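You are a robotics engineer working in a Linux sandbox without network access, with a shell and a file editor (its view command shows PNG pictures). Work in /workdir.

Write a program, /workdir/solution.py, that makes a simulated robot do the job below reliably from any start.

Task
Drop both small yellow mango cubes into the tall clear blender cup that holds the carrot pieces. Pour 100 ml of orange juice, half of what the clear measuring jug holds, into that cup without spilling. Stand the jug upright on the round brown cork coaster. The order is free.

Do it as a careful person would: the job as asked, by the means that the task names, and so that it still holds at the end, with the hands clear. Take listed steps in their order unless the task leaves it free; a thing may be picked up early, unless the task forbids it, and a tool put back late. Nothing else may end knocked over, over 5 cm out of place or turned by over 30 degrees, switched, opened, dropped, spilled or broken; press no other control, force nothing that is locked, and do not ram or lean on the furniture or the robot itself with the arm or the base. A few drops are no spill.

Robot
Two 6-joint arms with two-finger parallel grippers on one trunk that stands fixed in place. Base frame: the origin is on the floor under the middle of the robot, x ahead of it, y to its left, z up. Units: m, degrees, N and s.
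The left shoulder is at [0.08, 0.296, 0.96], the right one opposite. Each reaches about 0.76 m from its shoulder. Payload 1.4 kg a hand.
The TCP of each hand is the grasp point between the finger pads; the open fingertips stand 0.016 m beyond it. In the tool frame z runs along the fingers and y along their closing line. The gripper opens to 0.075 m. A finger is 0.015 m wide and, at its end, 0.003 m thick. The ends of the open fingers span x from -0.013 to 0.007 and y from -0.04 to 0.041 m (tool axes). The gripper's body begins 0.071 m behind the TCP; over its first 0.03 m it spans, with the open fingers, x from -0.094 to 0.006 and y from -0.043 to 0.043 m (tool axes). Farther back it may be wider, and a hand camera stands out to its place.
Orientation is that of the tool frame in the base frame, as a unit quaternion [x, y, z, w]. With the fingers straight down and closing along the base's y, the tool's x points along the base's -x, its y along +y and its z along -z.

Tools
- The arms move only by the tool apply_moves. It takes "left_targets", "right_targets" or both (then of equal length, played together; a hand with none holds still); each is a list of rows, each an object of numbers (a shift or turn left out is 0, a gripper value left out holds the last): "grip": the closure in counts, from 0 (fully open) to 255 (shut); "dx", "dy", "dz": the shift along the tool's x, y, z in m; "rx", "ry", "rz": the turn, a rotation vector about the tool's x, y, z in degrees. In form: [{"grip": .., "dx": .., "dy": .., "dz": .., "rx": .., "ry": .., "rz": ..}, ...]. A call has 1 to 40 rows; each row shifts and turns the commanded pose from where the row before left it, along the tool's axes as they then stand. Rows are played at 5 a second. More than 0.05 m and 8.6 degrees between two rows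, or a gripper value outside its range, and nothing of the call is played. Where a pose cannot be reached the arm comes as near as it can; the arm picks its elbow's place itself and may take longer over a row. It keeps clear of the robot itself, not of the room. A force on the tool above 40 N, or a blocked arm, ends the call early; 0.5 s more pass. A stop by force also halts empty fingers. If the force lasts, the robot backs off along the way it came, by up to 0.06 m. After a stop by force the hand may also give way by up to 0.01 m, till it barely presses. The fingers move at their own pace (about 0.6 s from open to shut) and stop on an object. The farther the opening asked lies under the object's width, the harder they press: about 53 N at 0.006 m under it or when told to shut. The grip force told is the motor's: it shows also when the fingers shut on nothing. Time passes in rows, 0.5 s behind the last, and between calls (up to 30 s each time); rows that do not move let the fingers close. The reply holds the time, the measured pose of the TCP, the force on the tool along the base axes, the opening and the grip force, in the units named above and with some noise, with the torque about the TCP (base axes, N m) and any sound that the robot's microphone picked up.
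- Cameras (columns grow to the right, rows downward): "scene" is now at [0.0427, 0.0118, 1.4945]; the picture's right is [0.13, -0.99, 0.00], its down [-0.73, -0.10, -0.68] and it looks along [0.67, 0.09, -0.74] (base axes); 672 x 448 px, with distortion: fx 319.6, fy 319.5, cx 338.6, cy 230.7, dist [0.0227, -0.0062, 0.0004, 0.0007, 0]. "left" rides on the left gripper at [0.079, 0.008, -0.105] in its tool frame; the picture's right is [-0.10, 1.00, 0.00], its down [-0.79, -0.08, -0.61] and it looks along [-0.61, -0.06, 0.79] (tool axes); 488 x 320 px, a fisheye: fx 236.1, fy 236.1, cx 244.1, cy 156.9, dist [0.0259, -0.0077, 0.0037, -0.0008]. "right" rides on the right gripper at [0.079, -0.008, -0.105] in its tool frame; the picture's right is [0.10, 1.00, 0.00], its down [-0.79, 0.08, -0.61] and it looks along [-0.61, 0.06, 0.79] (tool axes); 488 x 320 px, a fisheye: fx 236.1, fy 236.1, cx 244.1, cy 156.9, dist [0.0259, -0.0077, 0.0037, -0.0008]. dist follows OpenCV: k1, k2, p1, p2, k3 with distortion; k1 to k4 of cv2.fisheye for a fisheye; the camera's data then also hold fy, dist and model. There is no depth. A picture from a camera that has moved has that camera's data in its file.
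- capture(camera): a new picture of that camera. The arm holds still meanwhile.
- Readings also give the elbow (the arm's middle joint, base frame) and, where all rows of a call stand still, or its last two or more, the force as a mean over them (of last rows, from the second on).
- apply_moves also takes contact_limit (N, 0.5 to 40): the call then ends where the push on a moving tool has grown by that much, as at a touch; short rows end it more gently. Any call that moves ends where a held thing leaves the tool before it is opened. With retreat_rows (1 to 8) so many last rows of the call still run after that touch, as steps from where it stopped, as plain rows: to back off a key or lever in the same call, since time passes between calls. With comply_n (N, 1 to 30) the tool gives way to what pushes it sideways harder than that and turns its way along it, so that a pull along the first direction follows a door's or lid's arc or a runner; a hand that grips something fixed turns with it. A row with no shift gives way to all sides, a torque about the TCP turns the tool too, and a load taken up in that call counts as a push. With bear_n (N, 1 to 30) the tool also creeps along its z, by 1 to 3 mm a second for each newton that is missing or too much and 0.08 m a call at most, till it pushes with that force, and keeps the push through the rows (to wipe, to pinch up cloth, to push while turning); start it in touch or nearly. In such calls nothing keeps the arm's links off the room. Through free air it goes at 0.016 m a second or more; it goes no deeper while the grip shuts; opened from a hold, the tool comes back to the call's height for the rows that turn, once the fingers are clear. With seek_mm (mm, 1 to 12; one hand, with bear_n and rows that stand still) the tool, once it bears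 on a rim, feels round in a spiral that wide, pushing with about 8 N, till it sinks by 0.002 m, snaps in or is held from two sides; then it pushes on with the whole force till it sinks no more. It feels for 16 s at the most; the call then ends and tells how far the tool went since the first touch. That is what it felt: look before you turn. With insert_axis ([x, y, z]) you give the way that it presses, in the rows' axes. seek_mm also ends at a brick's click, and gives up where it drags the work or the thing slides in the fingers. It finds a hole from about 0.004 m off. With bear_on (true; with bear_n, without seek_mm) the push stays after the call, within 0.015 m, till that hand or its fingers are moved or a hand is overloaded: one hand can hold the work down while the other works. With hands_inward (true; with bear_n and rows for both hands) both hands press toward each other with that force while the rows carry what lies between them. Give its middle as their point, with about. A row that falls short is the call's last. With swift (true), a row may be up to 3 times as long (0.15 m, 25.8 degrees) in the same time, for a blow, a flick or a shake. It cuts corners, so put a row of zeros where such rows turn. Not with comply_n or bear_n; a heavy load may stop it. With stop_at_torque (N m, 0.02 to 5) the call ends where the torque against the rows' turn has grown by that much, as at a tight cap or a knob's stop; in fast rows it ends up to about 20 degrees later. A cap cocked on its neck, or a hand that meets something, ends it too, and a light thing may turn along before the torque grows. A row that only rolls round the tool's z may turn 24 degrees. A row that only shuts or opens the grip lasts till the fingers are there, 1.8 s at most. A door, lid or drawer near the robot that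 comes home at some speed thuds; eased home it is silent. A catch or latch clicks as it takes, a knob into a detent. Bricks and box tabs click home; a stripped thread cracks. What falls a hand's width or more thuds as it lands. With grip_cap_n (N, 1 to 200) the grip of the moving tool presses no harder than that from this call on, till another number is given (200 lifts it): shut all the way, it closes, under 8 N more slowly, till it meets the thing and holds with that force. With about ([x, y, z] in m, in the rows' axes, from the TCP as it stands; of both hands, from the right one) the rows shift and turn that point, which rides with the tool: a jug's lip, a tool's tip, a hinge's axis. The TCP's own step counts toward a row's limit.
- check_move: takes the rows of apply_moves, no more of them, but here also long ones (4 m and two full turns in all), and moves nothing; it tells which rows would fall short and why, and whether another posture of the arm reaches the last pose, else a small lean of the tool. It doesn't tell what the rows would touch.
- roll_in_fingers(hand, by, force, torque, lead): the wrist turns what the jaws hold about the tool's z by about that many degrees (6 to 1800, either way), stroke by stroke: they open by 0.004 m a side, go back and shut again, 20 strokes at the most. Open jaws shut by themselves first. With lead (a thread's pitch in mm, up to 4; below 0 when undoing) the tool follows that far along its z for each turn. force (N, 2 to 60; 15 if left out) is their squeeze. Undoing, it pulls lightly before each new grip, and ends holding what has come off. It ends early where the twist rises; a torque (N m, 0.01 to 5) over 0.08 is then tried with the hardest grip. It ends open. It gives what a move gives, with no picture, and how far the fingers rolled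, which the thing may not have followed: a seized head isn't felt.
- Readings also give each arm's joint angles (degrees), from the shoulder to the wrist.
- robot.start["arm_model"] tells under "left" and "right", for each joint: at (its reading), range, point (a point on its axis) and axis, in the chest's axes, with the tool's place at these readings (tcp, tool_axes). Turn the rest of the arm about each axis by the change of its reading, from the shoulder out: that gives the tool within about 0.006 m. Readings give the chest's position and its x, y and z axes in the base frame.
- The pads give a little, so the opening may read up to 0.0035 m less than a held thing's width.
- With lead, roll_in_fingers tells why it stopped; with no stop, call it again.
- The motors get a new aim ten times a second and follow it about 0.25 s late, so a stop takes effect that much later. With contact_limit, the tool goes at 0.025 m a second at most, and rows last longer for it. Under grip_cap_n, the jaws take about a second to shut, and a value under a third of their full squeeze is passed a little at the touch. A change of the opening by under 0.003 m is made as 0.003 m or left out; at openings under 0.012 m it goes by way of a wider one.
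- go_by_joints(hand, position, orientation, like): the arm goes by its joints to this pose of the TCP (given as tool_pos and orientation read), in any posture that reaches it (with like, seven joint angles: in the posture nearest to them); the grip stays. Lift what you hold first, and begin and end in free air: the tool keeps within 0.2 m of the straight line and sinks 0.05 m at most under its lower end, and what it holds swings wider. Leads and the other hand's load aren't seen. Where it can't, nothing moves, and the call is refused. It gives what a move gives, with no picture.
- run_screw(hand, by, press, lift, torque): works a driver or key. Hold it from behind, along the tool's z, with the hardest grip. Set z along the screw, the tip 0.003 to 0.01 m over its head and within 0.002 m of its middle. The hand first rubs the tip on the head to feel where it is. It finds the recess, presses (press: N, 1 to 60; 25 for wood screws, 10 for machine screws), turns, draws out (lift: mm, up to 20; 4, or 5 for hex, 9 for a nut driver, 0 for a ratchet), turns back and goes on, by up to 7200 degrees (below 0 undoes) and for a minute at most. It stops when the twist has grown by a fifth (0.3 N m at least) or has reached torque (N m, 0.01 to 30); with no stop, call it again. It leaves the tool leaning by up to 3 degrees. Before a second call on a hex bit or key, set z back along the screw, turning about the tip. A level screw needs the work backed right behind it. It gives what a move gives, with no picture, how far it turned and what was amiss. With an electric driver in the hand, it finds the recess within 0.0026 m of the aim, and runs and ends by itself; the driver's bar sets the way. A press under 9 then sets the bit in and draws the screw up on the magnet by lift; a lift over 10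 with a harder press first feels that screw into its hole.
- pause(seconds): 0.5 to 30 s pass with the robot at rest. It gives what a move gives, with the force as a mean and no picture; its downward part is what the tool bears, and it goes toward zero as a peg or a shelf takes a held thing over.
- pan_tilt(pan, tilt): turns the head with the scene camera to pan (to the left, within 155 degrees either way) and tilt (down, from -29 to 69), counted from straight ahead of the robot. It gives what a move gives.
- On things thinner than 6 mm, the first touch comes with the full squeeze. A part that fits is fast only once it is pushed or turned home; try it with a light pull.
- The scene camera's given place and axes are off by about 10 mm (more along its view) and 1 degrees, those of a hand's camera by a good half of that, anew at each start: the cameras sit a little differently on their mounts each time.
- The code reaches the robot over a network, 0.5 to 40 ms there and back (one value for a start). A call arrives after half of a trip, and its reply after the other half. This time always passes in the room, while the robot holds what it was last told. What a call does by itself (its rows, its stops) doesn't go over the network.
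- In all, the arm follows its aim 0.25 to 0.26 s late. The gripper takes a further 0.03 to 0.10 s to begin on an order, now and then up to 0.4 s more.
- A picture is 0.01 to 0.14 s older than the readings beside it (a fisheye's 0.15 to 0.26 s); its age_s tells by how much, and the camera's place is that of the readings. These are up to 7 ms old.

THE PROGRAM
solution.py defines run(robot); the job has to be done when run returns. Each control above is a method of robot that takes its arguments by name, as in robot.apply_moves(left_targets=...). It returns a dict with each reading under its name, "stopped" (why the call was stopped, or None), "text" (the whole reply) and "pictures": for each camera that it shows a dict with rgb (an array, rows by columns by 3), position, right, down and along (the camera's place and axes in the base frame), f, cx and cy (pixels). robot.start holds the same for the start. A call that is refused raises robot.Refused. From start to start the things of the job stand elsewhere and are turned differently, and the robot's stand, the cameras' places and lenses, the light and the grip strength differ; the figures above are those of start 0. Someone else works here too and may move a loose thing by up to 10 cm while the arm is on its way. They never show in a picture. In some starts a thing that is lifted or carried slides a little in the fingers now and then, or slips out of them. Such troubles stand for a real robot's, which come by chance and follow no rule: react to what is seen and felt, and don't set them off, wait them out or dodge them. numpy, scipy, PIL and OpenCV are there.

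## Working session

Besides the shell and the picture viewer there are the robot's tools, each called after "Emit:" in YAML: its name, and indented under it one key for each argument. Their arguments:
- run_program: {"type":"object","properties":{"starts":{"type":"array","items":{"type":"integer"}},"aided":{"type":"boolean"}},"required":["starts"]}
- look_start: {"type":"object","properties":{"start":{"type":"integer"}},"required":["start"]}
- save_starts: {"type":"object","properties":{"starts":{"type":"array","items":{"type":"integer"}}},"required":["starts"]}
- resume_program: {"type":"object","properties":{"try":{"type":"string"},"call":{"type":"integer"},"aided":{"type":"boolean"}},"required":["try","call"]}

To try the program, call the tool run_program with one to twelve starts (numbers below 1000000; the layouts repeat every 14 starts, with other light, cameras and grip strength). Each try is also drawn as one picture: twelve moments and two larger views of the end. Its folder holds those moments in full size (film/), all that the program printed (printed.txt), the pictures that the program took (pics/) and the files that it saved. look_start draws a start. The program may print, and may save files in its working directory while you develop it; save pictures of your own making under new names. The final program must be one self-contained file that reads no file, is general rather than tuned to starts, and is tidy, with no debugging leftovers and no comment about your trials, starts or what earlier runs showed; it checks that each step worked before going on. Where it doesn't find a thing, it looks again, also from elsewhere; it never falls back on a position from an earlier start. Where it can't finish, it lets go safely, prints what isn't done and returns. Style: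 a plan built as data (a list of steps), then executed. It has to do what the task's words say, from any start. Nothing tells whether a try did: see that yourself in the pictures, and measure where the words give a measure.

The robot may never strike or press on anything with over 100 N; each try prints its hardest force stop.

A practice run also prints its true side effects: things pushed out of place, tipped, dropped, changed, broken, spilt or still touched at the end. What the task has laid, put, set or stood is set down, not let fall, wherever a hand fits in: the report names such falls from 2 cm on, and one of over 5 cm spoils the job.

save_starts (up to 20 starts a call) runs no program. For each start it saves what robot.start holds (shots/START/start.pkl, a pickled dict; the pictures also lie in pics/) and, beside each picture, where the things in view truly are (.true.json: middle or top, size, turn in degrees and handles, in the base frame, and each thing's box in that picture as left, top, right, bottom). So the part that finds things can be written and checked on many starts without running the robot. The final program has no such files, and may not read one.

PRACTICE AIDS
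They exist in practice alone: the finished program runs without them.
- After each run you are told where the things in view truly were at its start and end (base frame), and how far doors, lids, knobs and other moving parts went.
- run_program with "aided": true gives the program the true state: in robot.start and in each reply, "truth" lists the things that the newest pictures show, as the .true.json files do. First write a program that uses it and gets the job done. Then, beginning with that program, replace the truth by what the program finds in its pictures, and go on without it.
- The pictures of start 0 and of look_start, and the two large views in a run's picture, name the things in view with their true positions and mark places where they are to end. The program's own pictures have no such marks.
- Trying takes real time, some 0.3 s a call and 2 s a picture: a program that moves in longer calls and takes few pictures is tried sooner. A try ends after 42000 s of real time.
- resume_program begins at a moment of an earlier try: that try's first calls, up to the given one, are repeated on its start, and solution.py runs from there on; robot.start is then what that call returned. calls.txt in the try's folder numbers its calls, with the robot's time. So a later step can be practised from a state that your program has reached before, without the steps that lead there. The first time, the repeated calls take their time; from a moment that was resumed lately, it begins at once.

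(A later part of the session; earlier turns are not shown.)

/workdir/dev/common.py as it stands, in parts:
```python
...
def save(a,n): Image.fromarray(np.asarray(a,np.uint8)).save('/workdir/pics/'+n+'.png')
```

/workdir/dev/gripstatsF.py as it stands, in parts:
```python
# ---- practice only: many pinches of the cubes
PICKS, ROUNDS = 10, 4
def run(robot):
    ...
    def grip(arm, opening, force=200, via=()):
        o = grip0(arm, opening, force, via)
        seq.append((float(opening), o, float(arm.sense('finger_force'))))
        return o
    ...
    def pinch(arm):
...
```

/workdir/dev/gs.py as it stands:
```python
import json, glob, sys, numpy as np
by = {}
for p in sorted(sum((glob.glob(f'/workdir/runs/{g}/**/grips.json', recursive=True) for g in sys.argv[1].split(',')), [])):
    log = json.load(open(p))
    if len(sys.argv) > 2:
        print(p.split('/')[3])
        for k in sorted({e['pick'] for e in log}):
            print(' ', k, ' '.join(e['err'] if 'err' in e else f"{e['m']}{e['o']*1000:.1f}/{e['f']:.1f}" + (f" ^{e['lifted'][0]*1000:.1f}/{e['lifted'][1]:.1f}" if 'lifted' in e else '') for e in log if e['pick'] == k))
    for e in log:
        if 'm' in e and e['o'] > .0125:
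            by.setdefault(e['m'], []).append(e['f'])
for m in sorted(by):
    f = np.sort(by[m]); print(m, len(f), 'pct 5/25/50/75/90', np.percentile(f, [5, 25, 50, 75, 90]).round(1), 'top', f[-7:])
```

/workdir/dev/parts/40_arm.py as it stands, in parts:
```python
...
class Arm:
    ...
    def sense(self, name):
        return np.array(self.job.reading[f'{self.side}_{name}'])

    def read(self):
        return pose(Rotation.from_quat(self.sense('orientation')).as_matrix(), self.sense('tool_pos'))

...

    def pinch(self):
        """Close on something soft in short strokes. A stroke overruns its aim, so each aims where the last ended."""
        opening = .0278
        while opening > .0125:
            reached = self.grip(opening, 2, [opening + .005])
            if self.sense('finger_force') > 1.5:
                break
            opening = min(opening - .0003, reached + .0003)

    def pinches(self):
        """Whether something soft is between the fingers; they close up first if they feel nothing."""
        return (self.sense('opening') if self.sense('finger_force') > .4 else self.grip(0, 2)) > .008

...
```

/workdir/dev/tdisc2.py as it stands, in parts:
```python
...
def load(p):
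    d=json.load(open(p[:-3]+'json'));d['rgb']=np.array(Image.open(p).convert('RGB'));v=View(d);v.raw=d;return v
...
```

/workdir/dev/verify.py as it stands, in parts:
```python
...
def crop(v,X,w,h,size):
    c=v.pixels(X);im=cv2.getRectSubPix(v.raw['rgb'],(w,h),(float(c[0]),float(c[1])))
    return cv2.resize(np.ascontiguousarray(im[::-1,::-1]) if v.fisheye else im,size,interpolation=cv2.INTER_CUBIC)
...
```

```bash
cd /workdir/dev; python - <<'E'
import json,glob,numpy as np
n=0;C=[]
for p in sorted(glob.glob('/workdir/runs/069*/grips.json')):
    log=json.load(open(p))
    for i,e in enumerate(log):
        if 'seq' not in e: continue
        lost=i+1<len(log) and 'err' in log[i+1]
        C.append((len(e['seq']),sum(f>.3 for a,o,f in e['seq'])))
        if e['f']>5 or lost or n%25==0:
            print(p.split('/')[3][-2:],e['pick'],'LOST' if lost else '    ',' '.join(f'{a*1e3:.1f}:{o*1e3:.1f}/{f:.1f}' for a,o,f in e['seq'] if a<.0235)[-170:])
        n+=1
print(np.mean(C,0))
E
python - <<'E'
import glob,json,numpy as np
from PIL import Image
F=sorted(glob.glob('/workdir/runs/069_start46/pics/*_right.png')+glob.glob('/workdir/runs/069_start46/pics/*_left.png'),key=lambda f:int(f.split('/')[-1].split('_')[0]))
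print([f.split('/')[-1][:-4] for f in F])
F=F[8:][1::2]
S=Image.new('RGB',(5*300,2*220))
for i,f in enumerate(F[:10]): S.paste(Image.open(f).convert('RGB').crop((170,50,320,160)).resize((300,220),Image.BICUBIC).rotate(180),((i%5)*300,(i//5)*220))
S.save('/workdir/pics/z46.png')
E
```

```text
40 0      23.3:21.9/0.0 22.2:20.8/1.9
40 3      22.2:20.8/0.0 21.1:20.8/5.3
40 3      23.0:21.9/0.0 22.2:21.1/0.2 21.4:20.3/1.4 20.6:20.5/6.6
40 6      22.4:21.3/0.0 21.6:20.3/0.1 20.6:21.1/0.1 20.3:19.4/1.3 19.7:19.2/3.1
40 6 LOST .0 22.2:21.1/0.1 21.4:20.0/0.1 20.3:18.9/0.0 19.2:18.1/0.0 18.4:18.1/0.0 18.1:17.0/0.1 17.3:15.9/0.1 16.2:17.0/0.0 15.9:14.9/0.0 15.2:13.8/0.0 14.1:13.0/0.1 13.3:11.9/0.0
43 0 LOST 23.2:21.7/0.1 22.0:20.8/0.1 21.1:19.8/0.1 20.1:18.9/0.0 19.2:18.0/0.2 18.3:17.0/0.1 17.3:16.1/0.9 16.4:15.2/0.1 15.5:15.2/0.2 15.2:13.9/0.0 14.2:13.0/0.1 13.3:12.1/0.0
43 3      22.6:21.4/0.0 21.7:20.5/0.1 20.8:19.5/0.5 19.8:18.9/2.6
43 5      23.2:22.0/0.6 22.3:21.1/6.5
43 7 LOST 22.6:21.4/0.1 21.7:20.5/0.3 20.8:19.8/1.9
43 9      23.2:22.0/0.0 22.3:21.1/0.1 21.4:20.1/0.0 20.4:18.9/0.1 19.2:18.3/1.4 18.6:17.7/2.6
43 9      22.3:21.1/0.0 21.4:20.1/0.1 20.4:19.2/0.0 19.5:18.3/0.1 18.6:17.0/0.1 17.3:16.1/0.1 16.4:16.4/7.1
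46 2 LOST 23.3:24.1/0.0 23.0:22.3/2.4
46 5      23.0:21.6/0.0 21.9:20.9/0.2 21.2:20.2/1.6
46 6 LOST 23.3:22.0/0.0 22.3:21.2/0.0 21.5:20.2/0.0 20.5:19.1/0.1 19.4:20.2/0.0 19.1:18.4/1.6
46 8 LOST 23.3:22.3/1.6
73 1      23.2:21.9/0.7 22.2:21.1/1.9
73 2      22.9:21.8/0.0 22.1:21.1/1.4 21.4:20.3/0.0 20.6:20.3/5.4
73 8      22.7:23.4/0.1 22.4:21.4/0.0 21.7:20.3/0.1 20.6:19.4/0.0 19.7:18.6/0.0 18.9:17.4/0.1 17.7:16.5/0.0 16.8:15.7/1.1 16.0:15.0/2.8
73 8      23.3:22.1/0.1 22.4:21.0/0.0 21.3:20.0/0.1 20.3:19.8/5.1
[9.26582278 1.84177215]
['000_right', '000_left', '001_left', '003_left', '005_left', '006_right', '009_right', '011_right', '018_right', '023_right', '069_right', '074_right', '131_right', '137_right', '182_right', '186_right', '238_right', '242_right', '298_right', '302_right', '360_right', '366_right', '434_right', '438_right', '500_right', '504_right', '548_right', '552_right']
```

View /workdir/pics/z46.png

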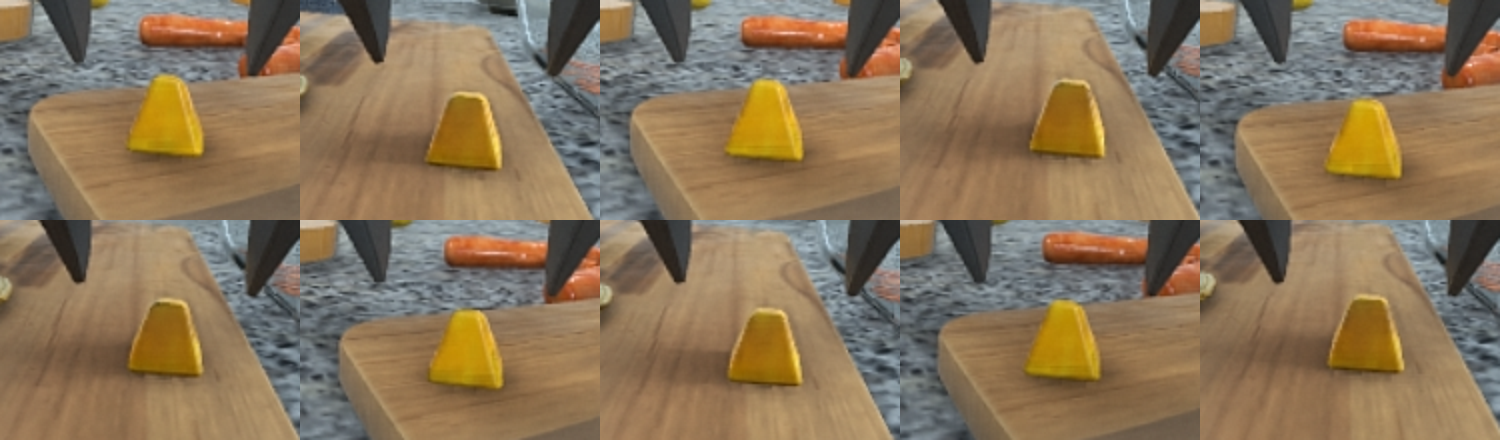

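```bash
cd /workdir/dev; python - <<'E'
p='parts/40_arm.py'; s=open(p).read()
old=s[s.index("    def pinch(self):"):s.index("    def pinches(self):")]
new='''    def pinch(self):
        """Close on something soft in short strokes. A stroke overruns its aim, so each aims where the last ended."""
        opening, force = .0278, 0
        while opening > .0125 and force < 2.5:
            reached, force = self.grip(opening, 2, [opening + .005]), self.sense('finger_force')
            opening = min(opening - .0003, reached + .0003 * (1 + force))

'''
open(p,'w').write(s.replace(old,new))
E
python lint.py; sed -i 's/PICKS, ROUNDS = 10, 4/PICKS, ROUNDS = 20, 1/' gripstatsF.py; cat parts/*.py gripstatsF.py > ../solution.py; python -c "
import numpy as np
o=min(.0278-.0003,.027+.0003*(1+np.array(0.1)));print(type(o),type(round(255*(1-o/.075))))"
```

```text
unused set() long []
<class 'numpy.float64'> <class 'int'>
```

Emit:
run_program:
  starts: [46,43,48,52,63]

```text
start 46: the program crashed; ended at 942 s after 556 calls; force stops 0; side effects: none; picture: runs/070_start46/film.png
truly, at the start (base frame, m): mango piece middle [0.615, -0.049, 0.933], turned -33.0 degrees; blender cup middle [0.53, 0.099, 0.995], turned -90.0 degrees; mango piece middle [0.685, -0.208, 0.932], turned -95.0 degrees; measuring jug middle [0.587, 0.267, 0.972], turned 89.0 degrees; coaster middle [0.453, -0.196, 0.903], turned -85.0 degrees; carrot piece middle [0.521, 0.104, 0.938], turned -39.0 degrees; carrot piece middle [0.523, 0.086, 0.985], turned 64.0 degrees; carrot piece middle [0.523, 0.093, 0.961], turned -5.0 degrees; carrot piece middle [0.548, 0.11, 0.964], turned 22.0 degrees; carrot piece middle [0.522, 0.099, 0.915], turned 5.0 degrees; carrot piece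 middle [0.544, 0.103, 0.914], turned 5.0 degrees; carrot piece middle [0.542, 0.084, 0.941], turned 12.0 degrees; top island utensil unit drawer middle [0.552, 0.43, 0.78], slid to 0.0 (shut 0.0, open 0.475)
truly, at the end (base frame, m): mango piece middle [0.604, -0.078, 0.933], turned -14.0 degrees; blender cup middle [0.53, 0.099, 0.995], turned -90.0 degrees; mango piece middle [0.677, -0.201, 0.932], turned -76.0 degrees; measuring jug middle [0.587, 0.267, 0.972], turned 89.0 degrees; coaster middle [0.453, -0.196, 0.903], turned -85.0 degrees; banana peel middle [0.732, -0.066, 0.936], turned -90.0 degrees; foot end of the peeled banana middle [0.737, -0.106, 0.942], turned 103.0 degrees; lower middle banana chunk middle [0.774, -0.099, 0.94], turned 103.0 degrees; chopping board middle [0.78, -0.113, 0.911], turned -90.0 degrees; upper middle banana chunk middle [0.811, -0.09, 0.938], turned 103.0 degrees; banana tip middle [0.85, -0.079, 0.936], turned 103.0 degrees; vegetable peeler middle [0.807, -0.39, 0.943], turned -150.0 degrees; glass dish middle [0.856, -0.342, 0.934], turned -85.0 degrees; carrot piece middle [0.523, 0.086, 0.985], turned 64.0 degrees; carrot piece middle [0.523, 0.093, 0.961], turned -5.0 degrees; carrot piece middle [0.548, 0.11, 0.964], turned 22.0 degrees
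truly, parts that move: top island utensil unit drawer slides from 0 (shut) to 475 (open) mm: 0 at the start, 0 to 0 on the way, 0 at the end
Traceback (most recent call last):
  File "solution.py", line 1651, in run
    raise SystemError('test only')
SystemError: test only

start 43: the program crashed; ended at 857 s after 544 calls; force stops 0; side effects: none; picture: runs/070_start43/film.png
truly, at the start (base frame, m): mango piece middle [0.606, -0.175, 0.933], turned 140.0 degrees; blender cup middle [0.53, -0.051, 0.995], turned -90.0 degrees; mango piece middle [0.655, -0.339, 0.932], turned 11.0 degrees; measuring jug middle [0.523, 0.139, 0.972], turned -130.0 degrees; coaster middle [0.412, -0.193, 0.903], turned 45.0 degrees; top island utensil unit drawer middle [0.552, 0.28, 0.78], slid to 0.0 (shut 0.0, open 0.475); carrot piece middle [0.521, -0.046, 0.938], turned -39.0 degrees; carrot piece middle [0.548, -0.04, 0.964], turned 22.0 degrees; carrot piece middle [0.523, -0.057, 0.961], turned -5.0 degrees; carrot piece middle [0.523, -0.064, 0.985], turned 64.0 degrees; carrot piece middle [0.522, -0.051, 0.915], turned 5.0 degrees; mango middle [0.729, 0.302, 0.926], turned -21.0 degrees; carrot piece middle [0.544, -0.047, 0.914], turned 5.0 degrees; carrot piece middle [0.542, -0.066, 0.941], turned 12.0 degrees
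truly, at the end (base frame, m): mango piece middle [0.596, -0.211, 0.933], turned 130.0 degrees; blender cup middle [0.53, -0.051, 0.995], turned -90.0 degrees; mango piece middle [0.643, -0.366, 0.932], turned 12.0 degrees; measuring jug middle [0.523, 0.139, 0.972], turned -130.0 degrees; coaster middle [0.412, -0.193, 0.903], turned 45.0 degrees; foot end of the peeled banana middle [0.737, -0.256, 0.942], turned 103.0 degrees; banana peel middle [0.732, -0.216, 0.936], turned -90.0 degrees; lower middle banana chunk middle [0.774, -0.249, 0.94], turned 103.0 degrees; chopping board middle [0.78, -0.263, 0.911], turned -90.0 degrees; upper middle banana chunk middle [0.811, -0.24, 0.938], turned 103.0 degrees; vegetable peeler middle [0.807, -0.54, 0.943], turned -150.0 degrees; banana tip middle [0.85, -0.229, 0.936], turned 103.0 degrees; glass dish middle [0.856, -0.492, 0.934], turned -85.0 degrees; carrot peeling middle [0.872, -0.496, 0.927], turned -74.0 degrees; carrot piece middle [0.542, -0.066, 0.941], turned 12.0 degrees; carrot piece middle [0.523, -0.064, 0.985], turned 64.0 degrees
truly, parts that move: top island utensil unit drawer slides from 0 (shut) to 475 (open) mm: 0 at the start, 0 to 0 on the way, 0 at the end
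Traceback (most recent call last):
  File "solution.py", line 1651, in run
    raise SystemError('test only')
SystemError: test only

start 48: the program crashed; ended at 875 s after 518 calls; force stops 0; side effects: none; picture: runs/070_start48/film.png
truly, at the start (base frame, m): mango piece middle [0.612, -0.049, 0.933], turned 147.0 degrees; blender cup middle [0.53, 0.099, 0.995], turned -90.0 degrees; mango piece middle [0.684, -0.195, 0.932], turned 35.0 degrees; measuring jug middle [0.542, 0.299, 0.972], turned 62.0 degrees; coaster middle [0.416, 0.085, 0.903], turned -9.0 degrees; carrot piece middle [0.521, 0.104, 0.938], turned -39.0 degrees; carrot piece middle [0.523, 0.086, 0.985], turned 64.0 degrees; carrot piece middle [0.523, 0.093, 0.961], turned -5.0 degrees; carrot piece middle [0.548, 0.11, 0.964], turned 22.0 degrees; carrot piece middle [0.522, 0.099, 0.915], turned 5.0 degrees; carrot piece middle [0.544, 0.103, 0.914], turned 5.0 degrees; carrot piece middle [0.542, 0.084, 0.941], turned 12.0 degrees; top island utensil unit drawer middle [0.552, 0.43, 0.78], slid to 0.0 (shut 0.0, open 0.475)
truly, at the end (base frame, m): mango piece middle [0.614, -0.077, 0.933], turned 149.0 degrees; blender cup middle [0.53, 0.099, 0.995], turned -90.0 degrees; mango piece middle [0.666, -0.218, 0.932], turned 45.0 degrees; measuring jug middle [0.542, 0.299, 0.972], turned 62.0 degrees; coaster middle [0.416, 0.085, 0.903], turned -9.0 degrees; foot end of the peeled banana middle [0.737, -0.104, 0.942], turned 102.0 degrees; banana peel middle [0.732, -0.066, 0.936], turned -91.0 degrees; lower middle banana chunk middle [0.774, -0.098, 0.94], turned 102.0 degrees; chopping board middle [0.78, -0.113, 0.911], turned -90.0 degrees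; upper middle banana chunk middle [0.811, -0.09, 0.938], turned 102.0 degrees; vegetable peeler middle [0.807, -0.39, 0.943], turned -150.0 degrees; glass dish middle [0.856, -0.342, 0.934], turned -85.0 degrees; banana tip middle [0.85, -0.079, 0.936], turned 102.0 degrees; carrot piece middle [0.542, 0.084, 0.941], turned 12.0 degrees; carrot piece middle [0.523, 0.086, 0.985], turned 64.0 degrees; carrot piece middle [0.523, 0.093, 0.961], turned -5.0 degrees
truly, parts that move: top island utensil unit drawer slides from 0 (shut) to 475 (open) mm: 0 at the start, 0 to 0 on the way, 0 at the end
Traceback (most recent call last):
  File "solution.py", line 1651, in run
    raise SystemError('test only')
SystemError: test only

start 52: the program crashed; ended at 875 s after 556 calls; force stops 0; side effects: none; picture: runs/070_start52/film.png
truly, at the start (base frame, m): mango piece middle [0.609, -0.257, 0.933], turned 88.0 degrees; blender cup middle [0.53, -0.001, 0.995], turned -90.0 degrees; mango piece middle [0.648, -0.314, 0.932], turned -28.0 degrees; measuring jug middle [0.463, 0.274, 0.972], turned -126.0 degrees; coaster middle [0.46, -0.232, 0.903], turned 105.0 degrees; top island utensil unit drawer middle [0.552, 0.33, 0.78], slid to 0.0 (shut 0.0, open 0.475); mango middle [0.729, 0.352, 0.926], turned -21.0 degrees
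truly, at the end (base frame, m): mango piece middle [0.605, -0.241, 0.933], turned 89.0 degrees; blender cup middle [0.53, -0.001, 0.995], turned -90.0 degrees; mango piece middle [0.639, -0.299, 0.932], turned -24.0 degrees; measuring jug middle [0.463, 0.274, 0.972], turned -126.0 degrees; coaster middle [0.46, -0.232, 0.903], turned 105.0 degrees; banana peel middle [0.732, -0.166, 0.936], turned -90.0 degrees; foot end of the peeled banana middle [0.737, -0.205, 0.942], turned 103.0 degrees; lower middle banana chunk middle [0.774, -0.199, 0.94], turned 103.0 degrees; chopping board middle [0.78, -0.213, 0.911], turned -90.0 degrees; upper middle banana chunk middle [0.811, -0.19, 0.938], turned 103.0 degrees; banana tip middle [0.85, -0.179, 0.936], turned 103.0 degrees; vegetable peeler middle [0.807, -0.49, 0.943], turned -150.0 degrees; glass dish middle [0.856, -0.442, 0.934], turned -85.0 degrees; carrot piece middle [0.523, -0.014, 0.985], turned 64.0 degrees; carrot piece middle [0.523, -0.007, 0.961], turned -5.0 degrees; carrot piece middle [0.548, 0.01, 0.964], turned 22.0 degrees
truly, parts that move: top island utensil unit drawer slides from 0 (shut) to 475 (open) mm: 0 at the start, 0 to 0 on the way, 0 at the end
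Traceback (most recent call last):
  File "solution.py", line 1651, in run
    raise SystemError('test only')
SystemError: test only

start 63: the program crashed; ended at 916 s after 529 calls; force stops 0; side effects: none; picture: runs/070_start63/film.png
truly, at the start (base frame, m): mango piece middle [0.623, 0.08, 0.933], turned 131.0 degrees; blender cup middle [0.53, 0.199, 0.995], turned -90.0 degrees; mango piece middle [0.665, -0.081, 0.932], turned 164.0 degrees; measuring jug middle [0.574, 0.391, 0.972], turned -7.0 degrees; coaster middle [0.406, 0.144, 0.903], turned 118.0 degrees; carrot piece middle [0.523, 0.186, 0.985], turned 64.0 degrees; carrot piece middle [0.523, 0.193, 0.961], turned -5.0 degrees; carrot piece middle [0.521, 0.204, 0.938], turned -39.0 degrees; carrot piece middle [0.522, 0.199, 0.915], turned 5.0 degrees; carrot piece middle [0.548, 0.21, 0.964], turned 22.0 degrees; carrot piece middle [0.542, 0.184, 0.941], turned 12.0 degrees; carrot piece middle [0.544, 0.203, 0.914], turned 5.0 degrees; top island storage unit drawer middle [0.552, -0.57, 0.78], slid to 0.0 (shut 0.0, open 0.475); top island utensil unit drawer middle [0.552, 0.53, 0.78], slid to 0.0 (shut 0.0, open 0.475)
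truly, at the end (base frame, m): mango piece middle [0.616, 0.06, 0.933], turned 118.0 degrees; blender cup middle [0.53, 0.199, 0.995], turned -90.0 degrees; mango piece middle [0.621, -0.073, 0.932], turned 172.0 degrees; measuring jug middle [0.574, 0.391, 0.972], turned -7.0 degrees; coaster middle [0.406, 0.144, 0.903], turned 118.0 degrees; banana peel middle [0.732, 0.034, 0.936], turned -91.0 degrees; foot end of the peeled banana middle [0.737, -0.003, 0.942], turned 102.0 degrees; lower middle banana chunk middle [0.774, 0.003, 0.94], turned 102.0 degrees; chopping board middle [0.78, -0.013, 0.911], turned -90.0 degrees; upper middle banana chunk middle [0.811, 0.01, 0.938], turned 102.0 degrees; banana tip middle [0.85, 0.021, 0.936], turned 102.0 degrees; carrot piece middle [0.542, 0.184, 0.941], turned 12.0 degrees; carrot piece middle [0.523, 0.186, 0.985], turned 64.0 degrees; carrot piece middle [0.523, 0.193, 0.961], turned -5.0 degrees; carrot piece middle [0.548, 0.21, 0.964], turned 22.0 degrees; vegetable peeler middle [0.807, -0.29, 0.943], turned -150.0 degrees
truly, parts that move: top island storage unit drawer slides from 0 (shut) to 475 (open) mm: 0 at the start, 0 to 0 on the way, 0 at the end; top island utensil unit drawer slides from 0 (shut) to 475 (open) mm: 0 at the start, 0 to 0 on the way, 0 at the end
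Traceback (most recent call last):
  File "solution.py", line 1651, in run
    raise SystemError('test only')
SystemError: test only
```

```bash
cd /workdir/dev; cat parts/*.py > ../solution.py; R=$(ls ../runs | tail -1 | cut -d_ -f1); python gs.py "${R}_*"; python - $R <<'E'
import json,glob,sys
for p in sorted(glob.glob(f'/workdir/runs/{sys.argv[1]}_*/grips.json')):
    log=json.load(open(p));out=[]
    for k in sorted({e['pick'] for e in log}):
        es=[e for e in log if e['pick']==k];g=[e for e in es if 'm' in e]
        err=[e['err'] for e in es if 'err' in e]
        if g: out.append(('%.1f'%g[-1]['f'])+('LOST(%.0f)'%(g[-1]['o']*1e3) if 'lifted' not in g[-1] else '>%.1f'%g[-1]['lifted'][1]))
        else: out.append(err[0])
    print(p.split('/')[3],' '.join(out))
E
```

```text
F 99 pct 5/25/50/75/90 [2.5 2.7 3.  3.4 3.9] top [4.4 4.4 4.6 4.9 5.  6.1 6.1]
070_start43 2.7>2.7 3.2>3.4 3.6LOST(18) 3.6>3.7 2.7>2.4 3.0>2.6 3.6>3.6 2.5>2.1 3.8>3.8 2.6>2.8 2.8>2.9 2.7>2.4 3.2>3.1 2.8>3.1 3.8>2.6 2.8>2.6 2.8>2.5 2.6>2.4 3.0>3.3 2.5>2.5
070_start46 3.9>3.5 3.2>3.1 4.0>4.4 3.3>3.3 3.6>3.6 6.1>5.6 3.4>3.2 2.7>2.6 2.6>2.7 2.9>2.6 5.0>4.6 2.8>3.0 2.7>2.6 3.5>3.3 2.6>2.8 2.8>2.7 3.2>2.9 3.1>3.0 3.9>4.7 0.0LOST(12)
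070_start48 4.6>4.6 3.2>3.4 2.7>2.4 2.6>2.7 3.2>3.6 2.5>1.8 2.6>3.0 3.5>2.8 2.6>2.3 3.3>3.6 2.8>2.4 3.2>2.8 2.8>2.4 3.9>4.1 4.4>4.5 3.2>2.6 6.1>5.0 2.7>3.1 2.6>2.8 4.4>4.1
070_start52 2.8>3.0 2.8>3.1 3.0>2.6 3.1>3.3 2.6>2.7 2.6>2.9 3.8>3.4 3.6>3.7 2.6>3.1 3.3>2.7 3.3>3.4 2.6>2.9 3.0>2.6 3.0>2.4 3.9>3.5 2.6>2.7 2.6>2.6 2.9>3.0 2.7>3.1 3.1>2.8
070_start63 2.5>2.3 2.7>2.2 4.9>4.9 3.3>3.7 3.6>4.1 2.5>3.0 3.2>2.8 2.6>2.5 3.3>3.3 3.3>2.9 2.6>2.5 2.5>1.9 3.2>3.3 4.0>3.7 3.0>2.7 4.2>3.7 3.2>3.4 2.9>2.8 2.8>2.3 2.6>2.3
```

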